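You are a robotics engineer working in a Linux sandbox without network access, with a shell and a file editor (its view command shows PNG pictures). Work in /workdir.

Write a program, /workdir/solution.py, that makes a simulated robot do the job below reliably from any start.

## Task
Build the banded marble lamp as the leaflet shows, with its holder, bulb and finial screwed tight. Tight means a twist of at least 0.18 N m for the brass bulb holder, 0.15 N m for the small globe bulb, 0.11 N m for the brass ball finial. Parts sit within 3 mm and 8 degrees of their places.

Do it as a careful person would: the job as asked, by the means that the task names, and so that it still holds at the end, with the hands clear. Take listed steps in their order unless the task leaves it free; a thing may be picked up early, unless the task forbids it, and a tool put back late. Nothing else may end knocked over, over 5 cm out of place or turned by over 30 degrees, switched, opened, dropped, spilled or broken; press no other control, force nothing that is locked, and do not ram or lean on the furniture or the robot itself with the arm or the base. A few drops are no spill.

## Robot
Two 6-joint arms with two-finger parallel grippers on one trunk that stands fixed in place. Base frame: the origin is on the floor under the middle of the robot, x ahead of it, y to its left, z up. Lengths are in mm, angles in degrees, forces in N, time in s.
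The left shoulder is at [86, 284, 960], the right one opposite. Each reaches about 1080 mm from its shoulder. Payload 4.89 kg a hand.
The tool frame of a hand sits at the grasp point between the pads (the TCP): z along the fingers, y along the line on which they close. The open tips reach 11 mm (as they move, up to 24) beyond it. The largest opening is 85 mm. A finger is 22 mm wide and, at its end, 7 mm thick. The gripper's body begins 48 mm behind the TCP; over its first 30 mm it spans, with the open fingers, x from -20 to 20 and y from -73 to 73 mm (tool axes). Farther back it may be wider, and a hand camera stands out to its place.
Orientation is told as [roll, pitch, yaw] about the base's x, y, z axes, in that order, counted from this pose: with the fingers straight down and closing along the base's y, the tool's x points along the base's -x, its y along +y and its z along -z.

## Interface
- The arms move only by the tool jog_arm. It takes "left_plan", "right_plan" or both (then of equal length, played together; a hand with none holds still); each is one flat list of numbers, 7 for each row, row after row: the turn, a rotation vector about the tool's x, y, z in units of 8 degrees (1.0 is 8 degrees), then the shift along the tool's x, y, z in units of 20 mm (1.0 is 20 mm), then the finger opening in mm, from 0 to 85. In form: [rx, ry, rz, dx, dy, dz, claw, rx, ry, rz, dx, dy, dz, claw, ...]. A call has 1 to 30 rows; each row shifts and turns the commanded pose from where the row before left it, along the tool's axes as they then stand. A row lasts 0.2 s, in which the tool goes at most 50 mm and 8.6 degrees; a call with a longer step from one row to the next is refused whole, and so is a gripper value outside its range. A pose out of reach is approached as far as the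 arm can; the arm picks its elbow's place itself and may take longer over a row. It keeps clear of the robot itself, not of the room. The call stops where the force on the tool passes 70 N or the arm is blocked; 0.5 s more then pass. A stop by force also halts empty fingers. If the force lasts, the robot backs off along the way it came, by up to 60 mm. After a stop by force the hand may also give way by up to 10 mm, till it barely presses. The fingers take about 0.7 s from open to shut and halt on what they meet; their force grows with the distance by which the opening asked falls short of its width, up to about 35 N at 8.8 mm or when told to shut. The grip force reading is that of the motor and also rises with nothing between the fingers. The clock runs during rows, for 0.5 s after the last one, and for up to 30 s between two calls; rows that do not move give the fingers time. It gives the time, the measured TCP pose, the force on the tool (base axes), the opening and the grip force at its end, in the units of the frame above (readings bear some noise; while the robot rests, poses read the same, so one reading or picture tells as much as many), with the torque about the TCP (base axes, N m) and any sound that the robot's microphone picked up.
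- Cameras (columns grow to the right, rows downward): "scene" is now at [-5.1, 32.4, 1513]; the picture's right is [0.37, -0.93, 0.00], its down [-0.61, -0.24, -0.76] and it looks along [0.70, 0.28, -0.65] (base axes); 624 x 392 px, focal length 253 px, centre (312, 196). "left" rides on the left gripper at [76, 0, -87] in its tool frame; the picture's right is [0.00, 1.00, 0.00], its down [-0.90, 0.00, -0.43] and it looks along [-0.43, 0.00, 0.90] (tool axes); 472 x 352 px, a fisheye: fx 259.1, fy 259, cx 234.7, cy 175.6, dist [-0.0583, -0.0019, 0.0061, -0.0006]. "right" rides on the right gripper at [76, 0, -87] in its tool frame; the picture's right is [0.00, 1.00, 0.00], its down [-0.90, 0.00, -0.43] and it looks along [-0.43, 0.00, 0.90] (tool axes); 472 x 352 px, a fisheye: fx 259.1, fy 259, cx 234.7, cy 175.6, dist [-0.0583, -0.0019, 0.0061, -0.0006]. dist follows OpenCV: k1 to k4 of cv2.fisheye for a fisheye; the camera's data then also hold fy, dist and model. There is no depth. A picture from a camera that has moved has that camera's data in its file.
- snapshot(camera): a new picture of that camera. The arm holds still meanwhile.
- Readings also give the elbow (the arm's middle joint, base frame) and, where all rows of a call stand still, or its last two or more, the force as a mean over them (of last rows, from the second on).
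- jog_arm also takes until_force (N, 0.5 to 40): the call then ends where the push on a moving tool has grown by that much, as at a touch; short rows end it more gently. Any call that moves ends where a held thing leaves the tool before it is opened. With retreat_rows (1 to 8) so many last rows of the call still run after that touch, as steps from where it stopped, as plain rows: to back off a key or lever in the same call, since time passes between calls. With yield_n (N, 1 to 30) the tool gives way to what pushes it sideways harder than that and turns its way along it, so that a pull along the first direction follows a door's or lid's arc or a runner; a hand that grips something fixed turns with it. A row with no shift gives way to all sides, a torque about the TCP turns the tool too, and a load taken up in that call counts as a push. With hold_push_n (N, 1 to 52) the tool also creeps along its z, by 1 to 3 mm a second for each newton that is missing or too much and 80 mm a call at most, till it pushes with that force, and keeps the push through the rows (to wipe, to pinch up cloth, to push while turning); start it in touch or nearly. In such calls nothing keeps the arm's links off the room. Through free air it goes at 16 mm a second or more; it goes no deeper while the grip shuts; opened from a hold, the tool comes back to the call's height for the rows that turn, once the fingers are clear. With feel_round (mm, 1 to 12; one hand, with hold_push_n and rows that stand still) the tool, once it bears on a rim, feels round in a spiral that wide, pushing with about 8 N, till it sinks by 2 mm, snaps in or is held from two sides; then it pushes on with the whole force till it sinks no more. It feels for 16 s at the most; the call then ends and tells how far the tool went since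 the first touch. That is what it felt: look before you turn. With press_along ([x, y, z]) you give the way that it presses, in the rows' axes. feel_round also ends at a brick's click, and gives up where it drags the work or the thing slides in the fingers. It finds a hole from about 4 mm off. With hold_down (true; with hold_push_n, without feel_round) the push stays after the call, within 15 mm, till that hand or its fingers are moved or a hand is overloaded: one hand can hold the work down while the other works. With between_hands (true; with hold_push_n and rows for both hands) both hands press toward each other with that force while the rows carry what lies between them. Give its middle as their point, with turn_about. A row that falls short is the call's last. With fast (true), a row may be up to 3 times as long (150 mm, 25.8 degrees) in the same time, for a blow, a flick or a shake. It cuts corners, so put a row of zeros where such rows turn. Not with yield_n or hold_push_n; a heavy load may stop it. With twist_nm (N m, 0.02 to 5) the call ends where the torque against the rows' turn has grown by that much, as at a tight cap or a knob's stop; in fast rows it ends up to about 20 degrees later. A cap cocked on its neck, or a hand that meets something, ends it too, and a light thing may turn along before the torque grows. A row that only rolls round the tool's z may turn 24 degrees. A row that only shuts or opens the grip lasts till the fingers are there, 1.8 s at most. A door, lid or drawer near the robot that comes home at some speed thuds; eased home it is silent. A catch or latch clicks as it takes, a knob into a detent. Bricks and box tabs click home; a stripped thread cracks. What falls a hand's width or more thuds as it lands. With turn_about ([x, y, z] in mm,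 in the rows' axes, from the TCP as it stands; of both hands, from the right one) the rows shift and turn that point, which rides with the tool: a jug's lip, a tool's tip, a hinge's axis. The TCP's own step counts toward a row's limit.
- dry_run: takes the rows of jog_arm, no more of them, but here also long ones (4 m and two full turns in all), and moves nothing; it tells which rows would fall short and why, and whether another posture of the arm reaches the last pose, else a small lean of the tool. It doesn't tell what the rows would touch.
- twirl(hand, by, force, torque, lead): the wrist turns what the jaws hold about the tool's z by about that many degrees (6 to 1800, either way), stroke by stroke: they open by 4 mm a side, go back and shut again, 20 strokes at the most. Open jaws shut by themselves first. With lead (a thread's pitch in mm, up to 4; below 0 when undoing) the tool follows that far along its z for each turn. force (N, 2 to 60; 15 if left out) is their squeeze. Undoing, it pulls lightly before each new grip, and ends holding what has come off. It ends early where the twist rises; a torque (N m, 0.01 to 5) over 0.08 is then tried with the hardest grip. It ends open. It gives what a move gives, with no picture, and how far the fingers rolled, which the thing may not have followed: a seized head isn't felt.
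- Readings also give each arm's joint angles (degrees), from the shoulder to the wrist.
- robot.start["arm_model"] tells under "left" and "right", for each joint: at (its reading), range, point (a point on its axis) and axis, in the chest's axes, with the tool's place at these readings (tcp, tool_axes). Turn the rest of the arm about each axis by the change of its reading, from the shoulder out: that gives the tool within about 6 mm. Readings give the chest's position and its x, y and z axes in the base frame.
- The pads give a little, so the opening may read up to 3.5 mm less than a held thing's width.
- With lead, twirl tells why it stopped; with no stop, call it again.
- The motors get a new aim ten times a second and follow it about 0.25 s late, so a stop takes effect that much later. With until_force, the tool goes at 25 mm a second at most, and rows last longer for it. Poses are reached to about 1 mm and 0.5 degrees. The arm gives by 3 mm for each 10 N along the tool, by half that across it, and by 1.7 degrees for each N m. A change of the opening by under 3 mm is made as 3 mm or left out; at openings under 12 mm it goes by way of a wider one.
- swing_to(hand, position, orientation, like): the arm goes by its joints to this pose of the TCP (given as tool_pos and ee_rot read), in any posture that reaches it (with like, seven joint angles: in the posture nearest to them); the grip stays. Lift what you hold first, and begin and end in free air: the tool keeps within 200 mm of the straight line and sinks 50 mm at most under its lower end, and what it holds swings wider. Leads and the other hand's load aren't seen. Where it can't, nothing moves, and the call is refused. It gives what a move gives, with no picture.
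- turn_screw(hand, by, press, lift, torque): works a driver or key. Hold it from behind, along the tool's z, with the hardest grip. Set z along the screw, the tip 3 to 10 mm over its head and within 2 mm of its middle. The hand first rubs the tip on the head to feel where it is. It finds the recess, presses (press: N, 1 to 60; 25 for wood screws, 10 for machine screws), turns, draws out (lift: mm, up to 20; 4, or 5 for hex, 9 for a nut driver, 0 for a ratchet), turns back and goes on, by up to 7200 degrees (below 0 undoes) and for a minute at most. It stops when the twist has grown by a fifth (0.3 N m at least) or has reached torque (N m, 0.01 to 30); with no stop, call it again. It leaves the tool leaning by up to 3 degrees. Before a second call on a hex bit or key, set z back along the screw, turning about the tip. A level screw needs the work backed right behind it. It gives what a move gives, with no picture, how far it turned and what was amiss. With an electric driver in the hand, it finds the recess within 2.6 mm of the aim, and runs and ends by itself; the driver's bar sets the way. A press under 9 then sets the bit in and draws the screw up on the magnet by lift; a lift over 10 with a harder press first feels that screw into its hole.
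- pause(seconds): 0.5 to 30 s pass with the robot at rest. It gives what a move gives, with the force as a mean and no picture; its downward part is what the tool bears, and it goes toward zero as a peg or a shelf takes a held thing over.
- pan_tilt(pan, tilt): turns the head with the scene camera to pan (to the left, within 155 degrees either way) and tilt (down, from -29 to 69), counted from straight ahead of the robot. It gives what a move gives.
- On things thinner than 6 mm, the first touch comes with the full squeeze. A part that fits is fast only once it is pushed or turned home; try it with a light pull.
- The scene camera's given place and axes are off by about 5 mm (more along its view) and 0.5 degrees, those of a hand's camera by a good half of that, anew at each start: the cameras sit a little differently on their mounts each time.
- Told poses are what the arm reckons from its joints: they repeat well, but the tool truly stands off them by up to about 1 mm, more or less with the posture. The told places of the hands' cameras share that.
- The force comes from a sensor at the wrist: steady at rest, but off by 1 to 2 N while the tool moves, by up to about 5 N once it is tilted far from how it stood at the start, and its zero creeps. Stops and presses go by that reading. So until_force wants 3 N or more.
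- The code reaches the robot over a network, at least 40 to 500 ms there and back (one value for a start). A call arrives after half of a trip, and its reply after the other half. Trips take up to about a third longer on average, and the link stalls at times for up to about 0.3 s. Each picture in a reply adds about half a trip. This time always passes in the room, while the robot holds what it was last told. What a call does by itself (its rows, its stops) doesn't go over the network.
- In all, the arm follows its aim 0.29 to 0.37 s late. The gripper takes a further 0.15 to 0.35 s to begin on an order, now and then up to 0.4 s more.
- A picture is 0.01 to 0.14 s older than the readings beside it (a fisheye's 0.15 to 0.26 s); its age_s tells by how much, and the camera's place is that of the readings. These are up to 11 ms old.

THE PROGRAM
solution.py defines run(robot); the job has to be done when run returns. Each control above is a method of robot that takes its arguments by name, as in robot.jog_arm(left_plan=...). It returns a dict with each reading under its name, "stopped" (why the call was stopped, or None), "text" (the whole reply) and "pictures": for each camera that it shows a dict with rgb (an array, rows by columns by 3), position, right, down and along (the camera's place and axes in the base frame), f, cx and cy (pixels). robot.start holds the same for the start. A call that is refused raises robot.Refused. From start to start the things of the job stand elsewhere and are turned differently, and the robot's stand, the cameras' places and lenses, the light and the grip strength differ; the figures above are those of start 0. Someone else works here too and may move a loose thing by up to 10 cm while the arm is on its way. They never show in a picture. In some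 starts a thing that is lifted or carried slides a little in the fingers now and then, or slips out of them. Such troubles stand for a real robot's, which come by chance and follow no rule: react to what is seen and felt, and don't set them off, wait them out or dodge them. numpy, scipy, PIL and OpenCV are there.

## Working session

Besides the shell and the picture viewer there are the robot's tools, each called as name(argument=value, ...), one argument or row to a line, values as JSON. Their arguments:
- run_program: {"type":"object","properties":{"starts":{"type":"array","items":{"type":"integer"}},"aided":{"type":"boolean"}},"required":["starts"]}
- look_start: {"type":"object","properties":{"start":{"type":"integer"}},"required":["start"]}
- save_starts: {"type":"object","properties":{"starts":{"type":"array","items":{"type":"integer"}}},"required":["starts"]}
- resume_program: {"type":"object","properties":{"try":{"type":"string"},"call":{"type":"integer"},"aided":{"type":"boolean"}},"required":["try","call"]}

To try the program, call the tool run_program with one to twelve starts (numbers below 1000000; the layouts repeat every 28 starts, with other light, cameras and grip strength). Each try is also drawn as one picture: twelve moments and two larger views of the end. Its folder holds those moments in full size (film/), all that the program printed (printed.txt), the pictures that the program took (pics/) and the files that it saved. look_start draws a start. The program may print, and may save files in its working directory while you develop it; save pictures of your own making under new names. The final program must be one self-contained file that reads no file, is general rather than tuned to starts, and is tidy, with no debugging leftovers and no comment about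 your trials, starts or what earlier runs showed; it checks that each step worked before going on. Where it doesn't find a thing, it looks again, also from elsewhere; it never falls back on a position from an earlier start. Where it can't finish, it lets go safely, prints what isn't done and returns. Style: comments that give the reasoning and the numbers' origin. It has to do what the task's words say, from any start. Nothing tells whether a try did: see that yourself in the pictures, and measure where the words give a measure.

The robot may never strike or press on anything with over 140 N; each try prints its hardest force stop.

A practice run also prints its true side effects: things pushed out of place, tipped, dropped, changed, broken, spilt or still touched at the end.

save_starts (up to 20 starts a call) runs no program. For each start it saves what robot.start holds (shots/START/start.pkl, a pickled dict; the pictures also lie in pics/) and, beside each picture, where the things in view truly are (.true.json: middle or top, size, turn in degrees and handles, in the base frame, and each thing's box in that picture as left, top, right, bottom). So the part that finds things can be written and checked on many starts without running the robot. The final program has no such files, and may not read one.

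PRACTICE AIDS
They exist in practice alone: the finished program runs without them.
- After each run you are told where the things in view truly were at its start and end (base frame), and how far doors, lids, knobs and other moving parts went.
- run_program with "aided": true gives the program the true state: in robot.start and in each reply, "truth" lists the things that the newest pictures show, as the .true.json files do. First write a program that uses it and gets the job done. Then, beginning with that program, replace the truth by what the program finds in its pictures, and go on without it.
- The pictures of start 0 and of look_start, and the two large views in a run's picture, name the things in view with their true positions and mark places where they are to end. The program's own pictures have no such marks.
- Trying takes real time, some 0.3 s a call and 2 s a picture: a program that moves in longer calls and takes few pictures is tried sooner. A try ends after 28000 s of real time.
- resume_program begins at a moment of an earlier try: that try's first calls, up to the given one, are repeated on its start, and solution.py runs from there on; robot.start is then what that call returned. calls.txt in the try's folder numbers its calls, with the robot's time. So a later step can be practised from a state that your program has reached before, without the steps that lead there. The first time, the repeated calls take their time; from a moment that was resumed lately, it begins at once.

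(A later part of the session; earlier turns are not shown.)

```bash
cd /workdir; cat src/50_reach.py src/60_arm.py
```

```text
# ======================================================================================
# Reach and clearance. The link lengths are those of robot.start["arm_model"]; the right
# arm is the left one mirrored.
# ======================================================================================

SIDES = ('left', 'right')
SHOULDER_AT = np.array([60.0, 420.0, 960.0])
UPPER_ARM, FOREARM, WRIST_ASIDE, WRIST_AHEAD, HAND = 425.0, 392.0, 134.0, 100.0, 242.0
# Plans stay inside the told ranges, and away from a stretched elbow or a straight wrist. That
# leaves slack for the corrections that a closer look brings.
JOINTS_LOW = np.array([-120, -82, 18, -54, 24, -164])
JOINTS_HIGH = np.array([120, 100, 152, 261, 156, 164])
SLACK = 10.0
MIRROR = {'left': np.eye(4), 'right': np.diag([1.0, -1, 1, 1])}


def shoulder(side):
    return place(MIRROR[side], SHOULDER_AT)


def joints(side, T, slack=0.0):
    """Joint angles for a tool pose, elbow up, or None if the arm cannot take it."""
    T = MIRROR[side] @ T @ MIRROR[side]
    x, z = T[:3, 0], T[:3, 2]
    wrist = T[:3, 3] - HAND * z - SHOULDER_AT
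    out = np.hypot(wrist[0], wrist[1])
    if out < 2 * WRIST_ASIDE:
        return None
    swing = bearing(wrist) + np.degrees(np.arcsin(WRIST_ASIDE / out))
    ahead = heading(swing)
    lean = np.arctan2(-z @ ahead, -z[2])
    link = np.cos(lean) * ahead - np.sin(lean) * UP
    wrist = wrist - WRIST_AHEAD * link
    a, b = wrist @ ahead, wrist[2]
    cosine = (a * a + b * b - UPPER_ARM ** 2 - FOREARM ** 2) / (2 * UPPER_ARM * FOREARM)
    if abs(cosine) > 1:
        return None
    bend = np.arccos(cosine)
    lift = np.arctan2(a, b) - np.arctan2(FOREARM * np.sin(bend), UPPER_ARM + FOREARM * cosine)
    sway = np.arccos(np.clip(-z @ heading(swing + 90), -1, 1))
    q = np.r_[-swing, np.degrees([lift, bend, lift + bend - lean, sway, np.arctan2(x @ cross(z, link), -x @ link)])]
    return q if (q >= JOINTS_LOW - slack).all() and (q <= JOINTS_HIGH + slack).all() else None


def posture(side, q):
    """The tool's pose at these joint angles, and the arm's axis from the elbow to the gripper."""
    ahead, aside = heading(-q[0]), heading(90 - q[0])
    lift, bend, back, sway, roll = np.radians(q[1:])
    lean = lift + bend - back
    link = np.cos(lean) * ahead - np.sin(lean) * UP
    z = -np.sin(sway) * (np.sin(lean) * ahead + np.cos(lean) * UP) - np.cos(sway) * aside
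    x = np.sin(roll) * cross(z, link) - np.cos(roll) * link
    elbow = SHOULDER_AT + UPPER_ARM * (np.sin(lift) * ahead + np.cos(lift) * UP)
    forearm_end = elbow + FOREARM * (np.sin(lift + bend) * ahead + np.cos(lift + bend) * UP)
    first = forearm_end - WRIST_ASIDE * aside
    second = first + WRIST_AHEAD * link
    T = pose(second + HAND * z, np.column_stack([x, cross(z, x), z]))
    # Each wrist housing juts out beyond its joint.
    bones = np.array([(elbow, forearm_end), (forearm_end + 20 * aside, first), (first - 20 * link, second),
                      (second - 25 * z, second + 105 * z)])
    spine = bones[:, :1] + np.linspace(0, 1, 9)[:, None] * (bones[:, 1:] - bones[:, :1])
    return MIRROR[side] @ T @ MIRROR[side], place(MIRROR[side], spine.reshape(-1, 3))


def strain(q):
    """A cost for reaching far across, and for nearing a stretch, a straight wrist or the end of the roll."""
    return max(0, q[0] - 30) / 6 + max(0, 40 - q[2]) / 12 + max(0, abs(q[4] - 90) - 45) / 15 + max(0, abs(q[5]) - 155) / 15


def hand_down(yaw=0.0, pitch=0.0, roll=0.0):
    """The tool's axes for an orientation as the robot tells it."""
    return turn(UP, yaw) @ turn(Y, pitch) @ turn(X, roll) @ np.diag([-1, 1, -1])


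def spine_of(side, q):
    """Points along the arm and the hand."""
    T, spine = posture(side, q)
    return np.vstack([spine, place(T, [(0, 0, -80), (0, 0, -20), (60, 0, -100)])])


# One arm works at a time. The other waits short of the bench, about where the arms start.
OTHER = {'left': 'right', 'right': 'left'}
PARK = {side: pose(place(MIRROR[side], (500, 500, 1100)), hand_down()) for side in SIDES}
PARKED = {side: spine_of(side, joints(side, PARK[side])) for side in SIDES}


def box(low, high):
    return np.array(list(itertools.product(*zip(low, high))), float)


# Round the points of a spine: the forearm's 66 mm and the wrist housings' 42 mm, with a margin.
ARM_RADII = np.repeat([79.0, 55.0, 55.0, 52.0], 9)


class Hand:
    """The whole hand at one opening. Parts farther from the fingertips get more margin."""

    def __init__(self, opening):
        body = np.vstack([39 * circle(12) + z * UP for z in (-92, -150)])
        bulk = [body, box((-60, -22, -125), (-30, 22, -82)), box((66, -14, -118), (99, 14, -82)),
                box((30, -12, -130), (90, 12, -110))]
        solids = gripper(opening) + [Solid(corners) for corners in bulk]
        margins = [0, 0, 1, 2, 2] * 2 + [2] + [3] * len(bulk)
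        most = max(len(solid.planes) for solid in solids)
        self.planes = np.array([np.resize(solid.planes, (most, 4)) - [0, 0, 0, margin] for solid, margin in zip(solids, margins)])
        self.corners = np.vstack([solid.corners for solid in solids])
        self.margins = np.concatenate([[margin] * len(solid.corners) for solid, margin in zip(solids, margins)])

    def distance(self, points):
        points = points[(abs(points - [15, 0, -60]) < [115, 110, 120]).all(1)]
        if not len(points):
            return 30.0
        return (self.planes[..., :3] @ points.T + self.planes[..., 3:]).max(1).min()


hand_at = functools.cache(Hand)


def bench_gap(T, opening):
    hand = hand_at(round(opening))
    return (place(T, hand.corners)[:, 2] - hand.margins).min() - TABLE


def hand_gap(T, opening, things):
    """The room between the hand and the nearest thing, counted up to 30 mm."""
    hand = hand_at(round(opening))
    corners, centre, gap = place(T, hand.corners), place(T, (15, 0, -60)), 30.0
    for thing in things:
        if np.linalg.norm(thing.middle - centre) < thing.shape.radius + 140:
            near = np.linalg.norm(corners - thing.middle, axis=1) < thing.shape.radius + 15
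            if near.any():
                gap = min(gap, (thing.shape.distance(place(inverse(thing.T), corners[near])) - hand.margins[near]).min())
            gap = min(gap, hand.distance(place(inverse(T) @ thing.T, thing.shape.skin)))
    return gap


def arm_gap(spine, things):
    gap = (spine[:, 2] - ARM_RADII)[spine[:, 0] > GRID_LOW[0]].min(initial=np.inf) - TABLE
    for thing in things:
        near = np.linalg.norm(spine - thing.middle, axis=1) < thing.shape.radius + ARM_RADII + 15
        if near.any():
            points = place(inverse(thing.T), spine[near])
            # Wide faces have no skin points, and planes alone misjudge corners: ask both.
            distances = np.minimum(cdist(points, thing.shape.skin).min(1), 1.4 * thing.shape.distance(points))
            gap = min(gap, (distances - ARM_RADII[near]).min())
    return gap


def load_gap(load, things):
    """The room between a carried thing and the others."""
    return min([30.0] + [-overlap(load, thing) for thing in things])


def free(side, T, opening, things, margin):
    """Whether the arm reaches the pose and everything of it stays that far from the things."""
    q = joints(side, T)
    if q is None or bench_gap(T, opening) < 0.5 or hand_gap(T, opening, things) < margin:
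        return False
    spine = posture(side, q)[1]
    return arm_gap(spine, things) >= 0 and cdist(spine, PARKED[OTHER[side]]).min() > 165


def between(a, b, step=np.inf, degrees=np.inf):
    """Poses on the straight way from a to b, b included, no farther apart than given."""
    by, spin = b[:3, 3] - a[:3, 3], turn_vector(b[:3, :3] @ a[:3, :3].T)
    n = int(max(1, np.ceil(np.linalg.norm(by) / step), np.ceil(np.linalg.norm(spin) / degrees)))
    return [pose(a[:3, 3] + by * k / n, turn(spin, k / n) @ a[:3, :3]) for k in range(1, n + 1)]


def backed(T, by=55.0):
    return shifted(T, -by * T[:3, 2])


def ascent(side, T, height):
    """Poses from T up to a height, drawn toward the shoulder as far as the reach demands; None if out of reach."""
    inward, poses, pull = unit((shoulder(side) - T[:3, 3]) * [1, 1, 0]), [T], 0
    slack = 0 if joints(side, T) is not None else SLACK
    for above in between(T, shifted(T, (height - T[2, 3]) * UP), 20) if height > T[2, 3] else ():
        while joints(side, shifted(above, pull * inward), slack) is None:
            pull += 8
            if pull > 260:
                return None
        poses.append(shifted(above, pull * inward))
    return poses if joints(side, T, SLACK) is not None else None


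def sweep(side, a, b):
    """Poses from a to b with the joints turning evenly, so that the roll never passes its stop."""
    qa, qb = joints(side, a, SLACK), joints(side, b, SLACK)
    n = int(max(1, np.ceil(abs(qb - qa).max() / 8), np.ceil(np.linalg.norm(b[:3, 3] - a[:3, 3]) / 32)))
    poses = []
    for t in np.arange(1, n + 1) / n:
        T = posture(side, qa + t * (qb - qa))[0]
        straight = pose(a[:3, 3] + t * (b[:3, 3] - a[:3, 3]), T[:3, :3])
        poses.append(straight if joints(side, straight, SLACK / 2) is not None else T)
    return poses


def route(side, start, goal, opening, things, other_spine, load=None):
    """A way through free air: up, across at the lowest height that clears everything, and down.

    load is the carried thing's kind and its pose in the tool frame.
    """
    def room(T):
        q = joints(side, T, SLACK)
        if q is None:
            return -np.inf
        spine = posture(side, q)[1]
        gap = min(bench_gap(T, opening), hand_gap(T, opening, things), arm_gap(spine, things) + 10,
                  cdist(spine, other_spine).min() - 130)
        if load is not None:
            carried = Thing(load[0], T @ load[1])
            gap = min(gap, load_gap(carried, things), carried.clearance)
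        return gap

    ends = [(T[:3, 3], room(T)) for T in (start, goal)]

    def passes(poses):
        # 15 mm cover the arm's sway and the survey's errors; near its ends a way need be no better than they are.
        return all(room(T) >= min([15.0] + [gap - 2 + np.linalg.norm((T[:3, 3] - p) * [0.1, 0.1, 0.02]) for p, gap in ends
                                            if np.isfinite(gap)]) for T in poses[1::2] + poses[::2])

    heights = np.r_[min(start[2, 3], goal[2, 3]), np.arange(max(start[2, 3], goal[2, 3]), 1290, 35)]
    if load is None and np.linalg.norm((goal - start)[:2, 3]) > 120:
        # A load stays low, in case it falls. An empty hand passes over any loose thing, wherever that now is.
        heights = np.unique(np.maximum(heights, TABLE + ROD_TOP + 35))
    # Under an overhang the hand first has to draw back along its fingers.
    for out, into, height in itertools.product((0, 100), (0, 100), heights):
        up, down = ascent(side, backed(start, out), height), ascent(side, backed(goal, into), height)
        if up and down:
            # Each leg ends with a pose twice, so that the arm, which lags, does not cut the corner.
            poses = (between(start, up[0], 20) if out else []) + up[not out:] + up[-1:] + sweep(side, up[-1], down[-1]) + down[::-1]
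            poses += down[:1] + between(down[0], goal, 20) if into else []
            if passes(poses):
                return poses
    return None


# ======================================================================================
# Moving the arms
# ======================================================================================

class Trouble(Exception):
    """Something did not go as planned; the robot takes stock and tries the step anew."""

    def __init__(self, message, *doubted):
        super().__init__(message)
        for thing in doubted:  # it will be searched for afresh
            thing.doubted = True


class Link:
    """The robot's controls and its latest readings."""

    def __init__(self, robot):
        self.robot, self.reading = robot, robot.start

    def call(self, control, **arguments):
        try:
            self.reading = getattr(self.robot, control)(**arguments)
        except self.robot.Refused as refusal:
            raise Trouble(f'{control} was refused: {refusal}') from None
        for remark in self.reading:
            if 'leant on' in remark:
                raise Trouble(remark)
        return self.reading['stopped']


ROW_SHIFT, ROW_TURN = 48.0, 8.3  # just under a row's limits
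TOUCH = 5.0  # N: clear of the force sensor's 1 to 2 N of error while moving


class Arm:
    def __init__(self, link, side):
        self.link, self.side, self.mount = link, side, Mount()
        self.opening = min(85.0, self.width)  # as asked
        self.held, self.in_hand = None, None  # the carried thing, and its pose in the tool frame
        self.source = None  # how that thing lay before

    @property
    def tool(self):
        reading = self.link.reading
        return pose(reading[self.side + '_tool_pos'], hand_down(*reading[self.side + '_ee_rot'][::-1]))

    @property
    def width(self):
        return self.link.reading[self.side + '_grip_width']

    @property
    def empty(self):
        """Whether the fingers have shut on nothing. On the thinnest part, the shade's curved wall, they read 4 mm."""
        return self.width < 1.2 or 'left the tool' in (self.link.reading.get('stopped') or '')

    @property
    def spine(self):
        return spine_of(self.side, np.delete(self.link.reading[self.side + '_joint angles'], 2))

    def play(self, rows, **options):
        """Run rows of [turn in degrees, shift in mm]; returns why they were stopped, if they were."""
        for first in range(0, len(rows), 30):
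            plan = [float(v) for row in rows[first:first + 30] for v in (*row[:3] / 8, *row[3:] / 20, self.opening)]
            stopped = self.link.call('jog_arm', **{self.side + '_plan': plan}, **options)
            if self.held is not None:
                self.held.T = self.tool @ self.in_hand
                if self.empty:
                    raise Trouble(f'the {self.held.kind} has slipped out')
            if stopped:
                return stopped
        return None

    def rows(self, poses, step, degrees):
        """Rows through the poses, from where the tool is measured to be."""
        rows, at = [], self.tool
        for goal in poses:
            for T in between(at, goal, step, degrees):
                change, at = inverse(at) @ T, T
                rows.append(np.r_[turn_vector(change[:3, :3]), change[:3, 3]])
        return rows

    def follow(self, poses, step=ROW_SHIFT, rest=1):
        """Move through free air; rest is the number of still rows at the end, for the arm to settle."""
        stopped = self.play(self.rows(poses, step, ROW_TURN) + [np.zeros(6)] * rest)
        if stopped:
            raise Trouble(f'the {self.side} arm was stopped: {stopped}')

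    def feel(self, T, force=TOUCH, step=5.0):
        """Move straight and slowly till something is touched; returns how far short of T it ended."""
        way = unit(T[:3, 3] - self.tool[:3, 3])
        stopped = self.play(self.rows([T], step, 2.0), until_force=force)
        if stopped and 'as much as was asked' not in stopped:
            raise Trouble(f'the {self.side} arm was stopped: {stopped}')
        return (T[:3, 3] - self.tool[:3, 3]) @ way

    def feel_round(self, push=8.0):
        """Search in a spiral with the held part, pressing straight down, till it sinks."""
        self.play([np.zeros(6)] * 3, hold_push_n=push, feel_round=3, press_along=list(-self.tool[2, :3]))

    def fingers(self, opening):
        self.opening = opening
        self.play([np.zeros(6)] * 3)

    def twirl(self, by, torque, pitch):
        """Returns how far the fingers rolled, and why they stopped early."""
        stopped = self.link.call('twirl', hand=self.side, by=int(by), force=15, torque=torque, lead=float(np.sign(by) * pitch))
        self.opening = min(85.0, self.width)
        return abs(self.link.reading.get('fingers rolled', 0)), stopped

    def look(self):
        picture = self.link.robot.snapshot(camera=self.side)['pictures'][self.side]
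        return View(picture, self.side, self.tool, self.width, self.mount)
```

```bash
cd /workdir; cat src/70_plan.py
```

```text
# ======================================================================================
# Choosing grips, and regrips where one grip cannot both pick a part up and fit it
# ======================================================================================

FIXED = ('leaflet', 'peg board', 'stand')  # these are to stay where they are
LEAN = 90 / 7  # grips are tried in steps of this about the line on which the fingers close
HOVER = 55.0  # height of the last look over a grip: the fingertips then clear all small parts


class Thread:
    """needed is the task's twist. More is asked, but well under what makes the fingers slip or the foot spin."""

    def __init__(self, pitch, needed, asked):
        self.pitch, self.needed, self.asked = pitch, needed, asked


class Step:
    """One picture of the leaflet. Heights are those of the part's underside over the foot's.

    seat: where it ends; meets: where it first touches its partner; rests: where it lies on its
    thread, unscrewed; clears: from where on it can move sideways. leans: the usable grips, best
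    first. aside: how far it is held back so that the camera sees the partner past it.
    """

    def __init__(self, kind, seat, meets, leans, yaws, aside=0.0, clears=None, rests=None, thread=None):
        self.kind, self.seat, self.meets, self.leans, self.yaws, self.aside = kind, seat, meets, leans, yaws, aside
        self.rests, self.thread = seat if rests is None else rests, thread
        # The heights from which the robot looks: when it arrives, and last before the part meets its partner.
        self.halts = [height + 18 for height in (clears, meets) if height]
        self.on_rod = seat < SHOULDER and meets == ROD_TOP
        # A part is home once it is nearer its rest than the last ledge that could hold it up. Far down
        # the square rod nothing can, and a part that seems higher has only slid in the fingers.
        self.home = self.rests + (min(20.0, (SHOULDER - seat) / 3) if self.on_rod else min(5.0, (meets - self.rests) / 2))

    def goals(self, base):
        return [base @ pose(self.seat * UP, turn(UP, yaw)) for yaw in self.yaws]

    def stand_off(self, seated, height):
        """The tool's pose for a look before fitting, from its pose with the part seated."""
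        return shifted(seated, (height - self.seat) * UP - self.aside * unit(seated[:3, 0] * [1, 1, 0]))


SQUARE, ROUND = range(0, 360, 90), range(0, 360, 30)
# On the rod the hand leans by 39 degrees or more: the rod then passes the palm, and the camera
# looks straight down on the part. For the lowest block it leans more, to keep the camera off the rod.
STEPS = [
    Step('short block', 26, ROD_TOP, (3, 4), SQUARE, 50),
    Step('band', 58, ROD_TOP, (3, 4), SQUARE, 42),
    Step('thin block', 64, ROD_TOP, (3, 4), SQUARE, 42),
    Step('band', 76, ROD_TOP, (3, 4), SQUARE, 42),
    Step('thin block', 82, ROD_TOP, (3, 4), SQUARE, 42),
    Step('band', 94, ROD_TOP, (3, 4, 2), SQUARE, 42),
    Step('tall block', 100, ROD_TOP, (3, 4, 2), SQUARE, 55),
    Step('saddle', 144, ROD_TOP, (0, 1, 2, -1), SQUARE, 50),
    Step('holder', 150, ROD_TOP, (0,), ROUND, 25, rests=157.5, thread=Thread(1.5, 0.18, 0.27)),
    # The bulb's twist passes through the holder, so that it draws that up once more.
    Step('bulb', 168, 190, (0,), ROUND, 25, rests=178.5, thread=Thread(3.0, 0.15, 0.33)),
    Step('harp', 150, 168, (0,), (0, 180), clears=249),
    Step('shade', 166, 181, (0, 1, -1, 2), range(30, 390, 60), clears=280),
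    Step('finial', 268.5, 280, (0,), ROUND, 25, rests=275, thread=Thread(1.0, 0.11, 0.19)),
]

HARP = STEPS[-3]

# The bulb and the harp do not stand by themselves; the stand holds them upright, at these places on it.
# In its spare cup the bulb waits while the hand changes to a grip from above.
STOWING = {
    'bulb': (Step('bulb', STAND_SEAT, 30, (-3, 4, 3, -4, 5, -2, 2), ROUND), CUP_X),
    'harp': (Step('harp', STAND_SEAT, 30, (3, 4, -3, -4), (0, 180)), SOCKET_X),
}

# Where each part is pinched: the height on its axis, and its width there.
PINCH = {'foot': (125, 12), 'short block': (26, 48), 'band': (3, 43), 'thin block': (6, 40), 'tall block': (33, 52),
         'saddle': (3, 32), 'holder': (30, 30), 'bulb': (GLOBE, 45), 'finial': (KNOB, 27), 'harp': (110, 21), 'shade': (99, 4)}


def pinches(kind, up):
    """Where a part is held for fitting: points, closing directions and widths. All is in the part's frame."""
    centre, width = PINCH[kind][0] * UP, PINCH[kind][1]
    if kind == 'shade':  # by its wall, clear of the spokes
        return [(centre + SHADE_RADIUS * heading(a), heading(a), width) for a in range(0, 360, 20) if a % 120]
    if kind == 'harp':  # off square, so that the camera sees both legs; lying, by its stud
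        return [(centre, heading(a), width) for a in (65, 115)] if abs(up[2]) > 0.8 else [((HARP_TOP - 2) * UP, X, 6)]
    if kind in ('holder', 'bulb', 'finial'):
        if abs(up[2]) > 0.8:
            return [(centre, heading(a), width) for a in range(0, 180, 30)]
        return [(20 * UP if kind == 'holder' else centre, unit(cross(up, UP)), width)]
    return [(centre, direction, width) for direction in ((Y,) if kind == 'saddle' else (X, Y))]


def spare_pinches(kind, up):
    """More places, good only for fetching a part from where it is hard to get at."""
    shape, lying = SHAPES[kind], abs(up[2]) < 0.6
    if kind == 'saddle' and lying:  # by the faces of its plate
        return [(np.array([0, 10 * np.sign(up[1]), SADDLE_PLATE / 2]), UP, SADDLE_PLATE)]
    if kind == 'saddle' and up[2] > 0:  # by a sleeve
        return [(np.array([x, 0, SLEEVE_TOP - 4]), direction, 12) for x in (-SLEEVE_X, SLEEVE_X) for direction in (X, Y)]
    if kind == 'shade':  # less deep, so that the hand can lean farther
        return [(centre + 9 * UP, direction, width) for centre, direction, width in pinches(kind, up)]
    if lying and kind not in ('foot', 'harp'):  # from end to end
        along = unit(UP - up[2] * up)
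        low, high = np.sort(shape.corners @ along)[[0, -1]]
        return [(shape.middle + ((low + high) / 2 - shape.middle @ along) * along, along, high - low)]
    return []


def opening_for(width):
    """7 mm to spare on each side; under 12 mm the fingers would go by way of a wider opening."""
    return min(85.0, max(width + 14, 24))


class Grip:
    def __init__(self, G, lean, width):
        self.G, self.width = G, width  # G: the tool's pose in the part's frame
        self.lean = lean  # in steps from the part's axis; None for a grip that serves no fitting
        self.opening = opening_for(width)


def grips(thing):
    return grips_for(thing.kind, tuple(thing.T[2, :3].round(3)), thing.kind == 'band' and abs(thing.T[2, 3] - TABLE - PEG_SEAT) < 3)


@functools.lru_cache(64)
def grips_for(kind, up, on_peg):
    """Grips from above the bench, each as deep as the part's underside allows."""
    shape, up, found = SHAPES[kind], unit(up), []
    # A plate that leans on something is gripped above its own underside, whatever is beneath it.
    normal = np.sign(up[2]) * UP if abs(up[2]) > 0.75 else up
    across = np.arange(0, 45, 0.5)
    for spare, (centre, line_of_closing, width) in ([(False, pinch) for pinch in pinches(kind, up)]
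                                                    + [(True, pinch) for pinch in spare_pinches(kind, up)]):
        # The pads stay above the bench, and above whatever of the part would be in their way when it stands.
        floors = [(normal, (shape.corners @ normal).min() + 1.5), (UP, 1.5)]
        if on_peg:  # there is room below
            floors = [(UP, -3.0)] * 2
        elif kind == 'harp' and width < 10:
            floors[1] = UP, HARP_HUB[1] + 1.5
        elif kind == 'saddle' and width == 12:
            floors[1] = UP, SADDLE_PLATE + 2.5
        tip = fingertip(width)
        pad = np.array([(x, 0, tip - z) for x in (-PAD_HALF, 0, PAD_HALF) for z in (0, 8, 18, PAD_LENGTH)])
        for axis, lean in itertools.product((line_of_closing, -line_of_closing), range(-13, 15)):
            down = unit(axis * (axis @ up) - up) if abs(axis[2]) > 0.5 else -UP
            R = turn(axis, lean * LEAN) @ np.column_stack([cross(axis, down), axis, down])
            if abs(axis @ up) > 0.6 or R[:, 2] @ up > -0.42:
                continue
            G = pose(centre - (tip - 10) * R[:, 2], R)
            for direction, floor in floors[:2 if R[2, 2] < -0.42 else 1]:
                G = shifted(G, max(0, floor - (place(G, pad) @ direction).min()) * direction)
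            widest = width
            if kind in ('short block', 'tall block') and not spare:  # tapered: the widest place under the pad counts
                inside = shape.distance((place(G, pad)[:, None] + across[:, None] * axis).reshape(-1, 3)) < 0
                widest = 2 * across[inside.reshape(len(pad), -1).any(0)].max(initial=0)
            found.append(Grip(G, None if spare else lean, widest))
    return found


def hover_over(T):
    """Above a gripping pose, along the pads."""
    return shifted(T, HOVER * unit(UP - T[2, 1] * T[:3, 1]))


def but(things, *left_out):
    return [thing for thing in things if thing not in left_out]


def can_grip(side, thing, grip, others, margin=2.5):
    """Whether the open hand gets to a part and away again, there where the part lies."""
    T = thing.T @ grip.G
    if joints(side, hover_over(T)) is None or not free(side, T, grip.opening, others + [thing], 0.5):
        return False
    # What a part rests on is as well known as the part itself, and needs no margin.
    near = [other for other in others if overlap(thing, other) < (-12 if (thing.kind, other.kind) == ('band', 'peg board') else -2)]
    return all(free(side, pose_, grip.opening, near, margin) for pose_ in [T] + between(T, hover_over(T), 28))


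def threaded(thing, foot):
    return np.linalg.norm((thing.T - foot.T)[:2, 3]) < 5


def lifts_off(thing, others):
    """Whether nothing lies on the part."""
    others = [other for other in others if other.kind not in FIXED]
    return all(overlap(Thing(thing.kind, shifted(thing.T, lift * UP)), other) < 2.5
               for other in others for lift in (6, 12, 20) if other.kind != 'foot' or not threaded(thing, other))


class Planner:
    """Plans for one part among the other things. A plan is a list of (side, grip, where it is put)."""

    def __init__(self, others, bench, step=None, base=None, away=(), shunned=(), later=None):
        self.others, self.bench, self.step, self.base = others, bench, step, base
        self.later = others if later is None else later  # the other things by the time that the part is fitted
        self.shunned = shunned  # poses of the tool at which something went wrong
        # Points, and how far from them things had better be put down.
        self.away = list(away) + [(T[:3, 3], 60) for T in shunned]
        self.fittings, self.last_spots = {}, None

    def qualms(self, T):
        """A cost for trying again what has gone wrong at this pose or just over it."""
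        return 4 * sum(np.allclose(T[:3, 3], S[:3, 3], atol=HOVER + 10) and askew(T, S) < 10 for S in self.shunned)

    def picks(self, thing, leans=None):
        """Reachable grips with their cost, cheapest first; clearance is checked when they are drawn."""
        options = []
        for grip in grips(thing):
            for side in SIDES if leans is None or grip.lean in leans else ():
                T = thing.T @ grip.G
                q = joints(side, T)
                if q is not None:
                    # With the camera under the hand, or the hand very flat, there is little to see by.
                    awkward = int(T[2, 0] < -0.1) + int(T[2, 2] > -0.6) + 1.5 * (grip.lean is None)
                    options.append((strain(q) + awkward + self.qualms(T), side, grip))
        return sorted(options, key=lambda option: option[0])

    def fitting(self, side, grip):
        """The best of the part's equivalent goals for this grip, with its cost."""
        key = side, grip.G.round(1).tobytes()
        if key not in self.fittings:
            step, options = self.step, []
            for goal in step.goals(self.base):
                T = goal @ grip.G
                poses = [T, backed(T), shifted(T, (step.halts[0] - step.seat) * UP), step.stand_off(T, step.halts[0])]
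                angles = [joints(side, pose_) for pose_ in poses]
                if all(q is not None for q in angles):
                    # Twirling needs room for the roll to go either way.
                    roll = abs(angles[0][5]) / 60 if step.yaws is ROUND else 0
                    options.append((max(map(strain, angles)) + roll + self.qualms(poses[-1]), goal, poses))
            self.fittings[key] = next(((cost, goal) for cost, goal, poses in sorted(options, key=lambda o: o[0])
                                       if all(free(side, T, grip.opening, self.later, 0.5) for T in poses)), None)
        return self.fittings[key]

    def direct(self, thing):
        best = np.inf, None
        for cost, side, grip in self.picks(thing, self.step.leans):
            cost += 0.7 * self.step.leans.index(grip.lean)
            if cost < best[0] and can_grip(side, thing, grip, self.later) and self.fitting(side, grip):
                more, goal = self.fitting(side, grip)
                best = min(best, (cost + more, [(side, grip, goal)]), key=lambda option: option[0])
        return best[1]

    def spots(self, thing):
        """Open places on the bench, those within easy reach of both arms first."""
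        room = room_map(self.bench, self.others + self.later)
        cells = np.argwhere(room[::4, ::4] > min(thing.shape.radius, SHADE_RADIUS) + 18) * 4
        places = np.column_stack([GRID_LOW + CELL * cells, np.zeros(len(cells))])
        reach = np.sort([np.linalg.norm((places - shoulder(side))[:, :2], axis=1) for side in SIDES], axis=0)
        worth = np.minimum(room[tuple(cells.T)], 120) - np.maximum(reach[0] - 800, 0) - 0.25 * np.maximum(reach[1] - 840, 0)
        for point, distance in self.away:
            worth -= 3 * np.maximum(distance - np.linalg.norm((places - point)[:, :2], axis=1), 0)
        found = []
        while len(found) < 16 and worth.max(initial=-np.inf) > -300:
            found.append(places[worth.argmax()])
            worth[np.linalg.norm(places - found[-1], axis=1) < 70] = -np.inf
        return found

    def usable_picks(self, thing):
        return [(cost, side, grip) for cost, side, grip in self.picks(thing) if can_grip(side, thing, grip, self.others)]

    def placings(self, kind, picks, ups, spots):
        """For each spot, a way to put the part there by one of the picks, with one of the given sides up."""
        for up in ups:
            rest, options = Rest(kind, up, 360).T, []
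            for cost, side, grip in picks:
                tool = rest @ grip.G
                if abs(tool[2, 1]) < 0.3 and tool[2, 2] < -0.42 and bench_gap(tool, grip.opening) > 0.5:
                    options.append((cost + 2 * (1 + tool[2, 2]) + (tool[2, 0] < -0.1), side, grip))
            options.sort(key=lambda option: option[0])
            options = [option for side in SIDES for option in [option for option in options if option[1] == side][:4]]
            options.sort(key=lambda option: option[0])
            for spot in spots:
                for off, (_, side, grip) in itertools.product((0, 45, -45, 90, -90, 135, -135, 180), options):
                    yaw = bearing(spot - shoulder(side)) + off + 20 - bearing(cross(UP, (rest @ grip.G)[:3, 1]))
                    there = Thing(kind, shifted(turned(rest, turn(UP, yaw), np.zeros(3)), spot))
                    T = there.T @ grip.G
                    if joints(side, backed(T)) is not None and not self.qualms(T) and can_grip(side, there, grip, self.others, 8):
                        yield side, grip, there
                        break

    def pushes(self, thing):
        """Ways to push a part to where it can be gripped: the side, and the shut hand's first and last pose."""
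        edge, ends = room_map(self.bench, []), []
        squeeze = min(load_gap(thing, self.others), 0) - 1.5  # it may touch, or seem to cut into, what it lies against
        for way in map(heading, range(0, 360, 20)):
            for far in range(15, 125, 15):
                there = Thing(thing.kind, shifted(thing.T, far * way))
                gap = load_gap(there, self.others)
                if gap < squeeze or edge[cell_on_grid(there.middle)] < thing.shape.radius + 10:
                    break
                if far % 30 == 0:
                    ends.append((far / 6 - gap, way, far, there))
        lowest = max(thing.clearance, 0) + 2.5
        hands = [turn(heading(toward), lean) @ hand_down(yaw) for lean in (0, 25, 50) for toward in range(0, 360 if lean else 1, 45)
                 for yaw in range(0, 360, 45)]
        for _, way, far, there in sorted(ends, key=lambda end: end[0])[:14]:
            if not any(can_grip(side, there, grip, self.others) for _, side, grip in self.picks(there)):
                continue
            for R, side in itertools.product(hands, SIDES):
                T = pose(thing.middle - fingertip(0) * R[:, 2], R)
                T = shifted(T, (lowest - bench_gap(T, 0)) * UP)
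                behind = between(T, shifted(T, -110 * way), 5) if joints(side, T) is not None else ()
                for first in itertools.islice((T for T in behind if hand_gap(T, 0, [thing]) > 5), 1):
                    last = shifted(first, (far + 6) * way)
                    if (not self.qualms(first) and all(free(side, T, 0, self.others, 2) for T in [first] + between(first, last, 25))
                            and all(free(side, backed(T), 0, self.others, 6) for T in (first, last))):
                        yield side, first, last

    def plan(self, thing, regrips):
        if not regrips:
            return self.direct(thing)
        picks = self.usable_picks(thing)
        if picks and self.last_spots is None:
            # The last regrip is worth trying only where the upright part can then be had for fitting.
            self.last_spots = list(itertools.islice((spot for spot in self.spots(thing) if thing.kind in STOWING
                                                     or self.direct(Thing(thing.kind, pose(spot + TABLE * UP)))), 6))
        if picks and self.last_spots:
            ups, spots = (ways_up(thing), self.spots(thing)[:6]) if regrips > 1 else (ways_up(thing)[:1], self.last_spots)
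            for side, grip, there in self.placings(thing.kind, picks, ups, spots):
                rest = self.plan(there, regrips - 1)
                if rest:
                    return [(side, grip, there.T)] + rest
        return None


def ways_up(thing):
    """The sides of a part that can be up when it is put down: upright first, then on the way to that."""
    upright = [] if thing.kind in STOWING else [UP]
    if thing.kind not in ON_ITS_SIDE:
        return upright
    across = {'saddle': (0, 180), 'harp': (90, 270), 'short block': SQUARE, 'tall block': SQUARE}
    return upright + [tipped(ON_ITS_SIDE[thing.kind], heading(yaw)) for yaw in across.get(thing.kind, [bearing(thing.T[2, :3])])]


def room_map(bench, things):
    """For each cell, the distance to the nearest thing or to the bench's edge."""
    bare = bench.copy()
    for thing in things:
        cv2.fillConvexPoly(bare, footprint(thing), 0)
    return CELL * cv2.distanceTransform(bare, cv2.DIST_L2, 5)
```

```bash
cd /workdir; cat src/80_shop.py
```

```text
# ======================================================================================
# What the robot knows of the bench, and how it looks at it
# ======================================================================================

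# x, y, pitch and yaw of the hand for the overview. Every place within reach is seen from at
# least three sides, and 300 mm over the bench the hand clears all that stands on it at first.
OVERVIEW = {
    'left': [(700, 660, 0, 0), (800, 620, -10, -70), (870, 420, -8, 0), (700, 400, 0, 0), (790, 300, -5, 90),
             (820, 170, -10, -10), (680, 150, 0, 0)],
    'right': [(680, 60, 0, 0), (830, -30, -18, 15), (790, -60, -12, -80), (680, -200, 0, 0), (860, -230, -8, 0),
              (790, -280, 0, 80)],
}
CLOSE_REACHES = (8, 5, 3, 2, 1.2)  # px: a close picture shows the survey's 2 to 3 mm of error larger
PRESENT = 0.3  # close up, a thing in its place scores 0.4 to 0.85, and an empty place under 0.2
FIRM = 0.45  # a part that is held as supposed scores over 0.55
LEANING = (8, 8, 0.7, 1.5, 1.5, 8)  # one picture tells little of height and tilt, so these stay near what is known
# On the lamp the saddle can turn a little about the rod, and the harp rocks in its sleeves.
PLAY = {'saddle': (0.05, 0.05, 0.02, 0.02, 0.02, 3), 'harp': (0.2, 0.2, 0.02, 1.5, 0.2, 0.2)}


def viewpoints(point, distance, things, count):
    """Poses from which a hand camera sees a point from different sides."""
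    options = []
    for side, yaw, lean in itertools.product(SIDES, range(0, 360, 30), (0, 20, 40)):
        outward = unit((point - shoulder(side)) * [1, 1, 0])
        R = turn(cross(outward, UP), lean) @ hand_down(yaw)
        T = pose(point - R @ place(CAMERA, distance * UP), R)
        q, sight = joints(side, T), R @ CAMERA[:3, 2]
        if q is not None and sight[2] < -0.6:
            options.append((strain(q) + lean / 40 + q[0] / 40, side, T, sight))
    chosen = []
    while options and len(chosen) < count:
        # A second picture is worth most from a new direction, and quickest with the same arm.
        options.sort(key=lambda o: o[0] + sum(max(0, 55 - angle(o[3], c[3])) / 12 + (o[1] != c[1]) for c in chosen))
        _, side, T, _ = option = options.pop(0)
        eye = place(T, CAMERA[:3, 3])
        hidden = any(solid.hides(place(inverse(thing.T), [point]), place(inverse(thing.T), eye), 3.0)[0]
                     for thing in things if np.linalg.norm(thing.middle - point) > 25 for solid in thing.shape.solids)
        if not hidden and bench_gap(T, 85) > 55 and free(side, T, 85, things, 15):
            chosen.append(option)
    return [(side, T) for _, side, T, _ in chosen]


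def grooves(holder, view):
    """The ripple in brightness along the holder's upper half less that along its lower half."""
    eye = place(inverse(holder.T), view.T[:3, 3])
    heights = np.arange(5, 35.1, 0.25)
    skin = np.array([15 * heading(bearing(eye) + a) + heights[:, None] * UP for a in range(-50, 51, 10)])
    profile = view.sample(view.rgb.astype(np.float32), view.project(place(holder.T, skin))).mean(-1)
    # The grooves are 3 mm apart, which is 12 samples: the difference of two blurs passes that.
    ripple = abs(cv2.GaussianBlur(profile, (9, 1), 1.5) - cv2.GaussianBlur(profile, (31, 1), 6))
    return ripple[:, (heights > 22) & (heights < 33)].mean() - ripple[:, (heights > 7) & (heights < 18)].mean()


class Workshop:
    def __init__(self, robot):
        self.link = Link(robot)
        self.arms = {side: Arm(self.link, side) for side in SIDES}
        self.things = []  # all that is known to be on the bench or in a hand
        self.lamp = []  # the foot and the parts fitted to it, in order
        self.bench = None
        self.shunned = []  # poses of the tool at which something went wrong
        self.lost = []  # things that are not where they were, in their last known poses
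        self.fruitless = 0  # surveys in a row that left something unfound

    def loose(self, kind=None):
        return [thing for thing in but(self.things, *self.lamp) if kind in (None, thing.kind)]

    def base(self):
        """The frame of the part last fitted, at the height of the foot's underside."""
        return self.lamp[-1].T @ pose(-([0] + [step.seat for step in STEPS])[len(self.lamp) - 1] * UP)

    def travel(self, arm, T):
        load = None if arm.held is None else (arm.held.kind, arm.in_hand)
        way = route(arm.side, arm.tool, T, arm.opening if load is None else arm.width + 4, but(self.things, arm.held),
                    self.arms[OTHER[arm.side]].spine, load)
        self.shunned.append(T)  # till the arm is there
        if way is None:
            raise Trouble(f'the {arm.side} arm finds no free way')
        arm.follow(way, rest=2)
        self.shunned.pop()

    def park(self, arm):
        if np.linalg.norm(arm.tool[:3, 3] - PARK[arm.side][:3, 3]) > 20:
            self.travel(arm, PARK[arm.side])

    def go(self, arm, T):
        self.park(self.arms[OTHER[arm.side]])
        self.travel(arm, T)

    def views_from(self, poses):
        """Pictures from those of the poses that can be got to."""
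        views = []
        for side, T in poses:
            arm = self.arms[side]
            try:
                self.go(arm, T)
            except Trouble:
                continue
            if arm.opening < 85:  # wide open, the fingers hide the least
                arm.fingers(85)
            views.append(arm.look())
        return views

    def overview(self):
        poses = []
        for side in SIDES:
            for x, y, pitch, yaw in OVERVIEW[side]:
                heights = (pose((x, y, TABLE + z), hand_down(yaw, pitch)) for z in (300, 330, 360))
                poses += [(side, T) for T in heights if free(side, T, 85, self.things, 25)][:1]
        return self.views_from(poses)

    def survey(self):
        """Look the whole bench over: keep what is where it was, and search for the rest."""
        views, first = self.overview(), self.bench is None
        if first:
            calibrate([], views, (5, 4, 2))
        ground = Ground(views)
        if first:
            self.bench = ground.bench
        if len(self.lamp) == 1:  # a bare foot is set up anew, wherever it now stands
            self.lamp = []
        kept = [thing for thing in self.loose() if not thing.doubted and self.still_there(thing, views)]
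        self.lost += but(self.loose(), *kept)
        self.things = self.lamp + kept
        if self.lamp:
            self.find_lamp(ground)
        take_stock(ground, self.things, [thing.kind for thing in self.lost if thing.fallen])
        if first:
            calibrate([thing for thing in self.things if thing.kind != 'leaflet'], views, (2, 1.5))
        for kind in missing(self.things):
            self.hunt(kind, ground)
        self.lost = [thing for thing in self.lost if thing.kind in missing(self.things)]
        self.fruitless = self.fruitless + 1 if missing(self.things) else 0

    def still_there(self, thing, views):
        """What no picture shows is taken to be where it was."""
        before, score = thing.T, settle(thing, views, self.things)
        if score is None or score <= TRUSTED:
            thing.T = before
        return score is None or score > TRUSTED

    def hunt(self, kind, ground):
        """Look closely where a missing thing was last seen, and where the bench shows something unknown."""
        last = of_kind(self.lost, kind)[-1:]
        origin = last[0].middle if last else np.array([800.0, 150, TABLE])
        # A part that falls comes to rest within about 100 mm, unless it rolls.
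        places = [(np.linalg.norm((at - origin)[:2]), at, 10) for at in ground.patches(self.things)]
        places += [(130, origin, 100)] * len(last)
        for _, at, within in sorted(places, key=lambda entry: entry[0])[:3 + self.fruitless]:
            at, count = np.r_[at[:2], TABLE + 15], len(self.things)
            close = self.views_from(viewpoints(at, 140 + 1.5 * SHAPES[kind].radius, self.things, min(3 + self.fruitless, 6)))
            closer = Ground(ground.views + close)
            guesses = fallen_guesses(closer, self.things, kind, at, within) if kind not in FIXED else []
            accept(guesses + usual_guesses(closer, self.things, [kind]), closer.views, self.things)
            if len(self.things) > count:
                self.things[-1].fallen = True
                return
        if last and self.lamp and kind == STEPS[len(self.lamp) - 1].kind and np.linalg.norm((origin - self.lamp[0].middle)[:2]) < 20:
            self.find_on_lamp(STEPS[len(self.lamp) - 1], best_views(self.lamp[-1], ground.views, 1))

    def find_on_lamp(self, step, views):
        """A part that was let go over the lamp is in its seat, or is held up on a thread or on the rod's shoulder."""
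        base = self.base()
        views = views + self.views_from(viewpoints(place(base, (step.rests + 10) * UP), 150 + SHAPES[step.kind].radius, self.things, 2))
        seated = [Thing(step.kind, shifted(goal, (step.rests - step.seat) * UP)) for goal in step.goals(base)[:2]]
        held_up = [Thing(step.kind, base @ pose(SHOULDER * UP, turn(UP, yaw))) for yaw in range(0, 180, 10) if step.on_rod]
        fit(self.lamp, views, self.things + seated[:1], RESTING, CLOSE_REACHES)
        for trial in seated + held_up:
            trial.score = fit([trial], views, self.things, (0.7, 0.7, 0.3, 0.3, 0.3, 3), CLOSE_REACHES[1:]) or 0
        best = max(seated + held_up, key=lambda trial: trial.score)
        if best.score > 0.2:  # marble on marble, or brass in glare, shows few edges
            best.inspected = True
            self.things.append(best)
            if best in seated and not step.thread:
                self.lamp.append(best)

    def find_lamp(self, ground):
        """The lamp, as far as it is built, is where it was or else where the bench shows a foot."""
        foot = self.lamp[0]
        on_foot = [inverse(foot.T) @ part.T for part in self.lamp]
        guesses = ground.guesses('foot', USUAL_RESTS['foot'], ground.covered(self.loose()), 3)
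        places = [foot.T] + [max((guess.T @ pose(R=turn(UP, yaw)) for yaw in SQUARE), key=lambda T: T[:3, 0] @ foot.T[:3, 0])
                             for guess in guesses]
        trials = [[Thing(part.kind, T @ local) for part, local in zip(self.lamp, on_foot)] for T in places]
        best = max(trials, key=lambda trial: fit(trial, best_views(trial[0], ground.views), trial + self.loose()) or 0)
        for part, found in zip(self.lamp, best):
            part.T = found.T

    def confirm(self, group, views):
        """Correct the place of things that stand together from close pictures, which must show them."""
        before = [thing.T for thing in group]
        fit(group, views, self.things, RESTING if group[0].level else LEANING, CLOSE_REACHES)
        score = merit(group[0], views, self.things) if len(group) == 1 else support(group, views, self.things)
        if (score or 0) < PRESENT:
            for thing, T in zip(group, before):
                thing.T = T
            raise Trouble(f'the {group[0].kind} is not seen where it was', group[0])
        for i, thing in enumerate(group):
            if i and thing.kind in PLAY:
                fit(group[i:], views, self.things, PLAY[thing.kind], CLOSE_REACHES[1:], thing.T)

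    def vanished(self, view, but_for):
        """Loose things that this picture should show well, and does not."""
        near = [thing for thing in but(self.loose(), *but_for) if thing.kind != 'leaflet' and best_views(thing, [view])
                and np.linalg.norm(thing.middle - view.T[:3, 3]) < 300 + thing.shape.radius]
        shares = [(thing, support([thing], [view], self.things)) for thing in near]
        return [thing for thing, share in shares if share is not None and share < 0.15]

    def inspect(self, thing):
        """Two close pictures settle a part's tilt, and which end of the holder is which."""
        if thing.inspected or thing.level and thing.kind != 'holder':
            return
        views = self.views_from(viewpoints(thing.middle, 175, self.things, 2))
        if not thing.level:
            fit([thing], views, self.things, FREE, CLOSE_REACHES)
            if thing.clearance < 2:  # within the fit's error of the bench, so on it
                thing.T = shifted(thing.T, -thing.clearance * UP)
        self.confirm([thing], views)
        if thing.kind == 'holder' and sum(grooves(thing, view) for view in views) < 0:
            thing.T = thing.T @ pose(2 * thing.shape.middle, turn(X, 180))
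        thing.inspected = True

    def see_held(self, arm, view):
        """Find how the part lies between the pads. They leave it free to slide along them and to pivot."""
        frame = view.tool @ pose((fingertip(arm.width) - 10) * UP)
        spread = (3, 0.4, 3, 0.3, 1.5, 0.3)
        if arm.held.kind in ('bulb', 'finial'):
            # A ball can also swivel, but that shows only from the side: from above it hides its stem.
            swivel = 3 if angle(view.T[:3, 2], -arm.held.T[:3, 2]) > 45 else 0.15
            spread = spread[:3] + (swivel,) * 3
        elif arm.held.kind in ('harp', 'shade'):  # held by a small round hub, or by a thin wall
            spread = spread[:3] + (1.5,) * 3
        # A part that slides goes down, mostly along the camera's line of sight, where a fit alone would not follow it.
        part, others, down = arm.held, but(self.things, arm.held), unit(view.tool[2, 1] * view.tool[:3, 1] - UP)
        most = place(part.T, part.shape.corners)[:, 2].max() - frame[2, 3] + 14
        trials = [Thing(part.kind, shifted(part.T, slide * down)) for slide in np.arange(0, max(most, 1), 4)]
        for trial in trials:
            slid = trial is not trials[0]  # then it may have gone sideways too
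            trial.score = (fit([trial], [view], others, spread, (14, 10) * slid + CLOSE_REACHES, frame) or 0) - 0.04 * slid
        best = max(trials, key=lambda trial: trial.score)
        if best.score > PRESENT:
            part.T, arm.in_hand = best.T, inverse(view.tool) @ best.T
        return best.score
```

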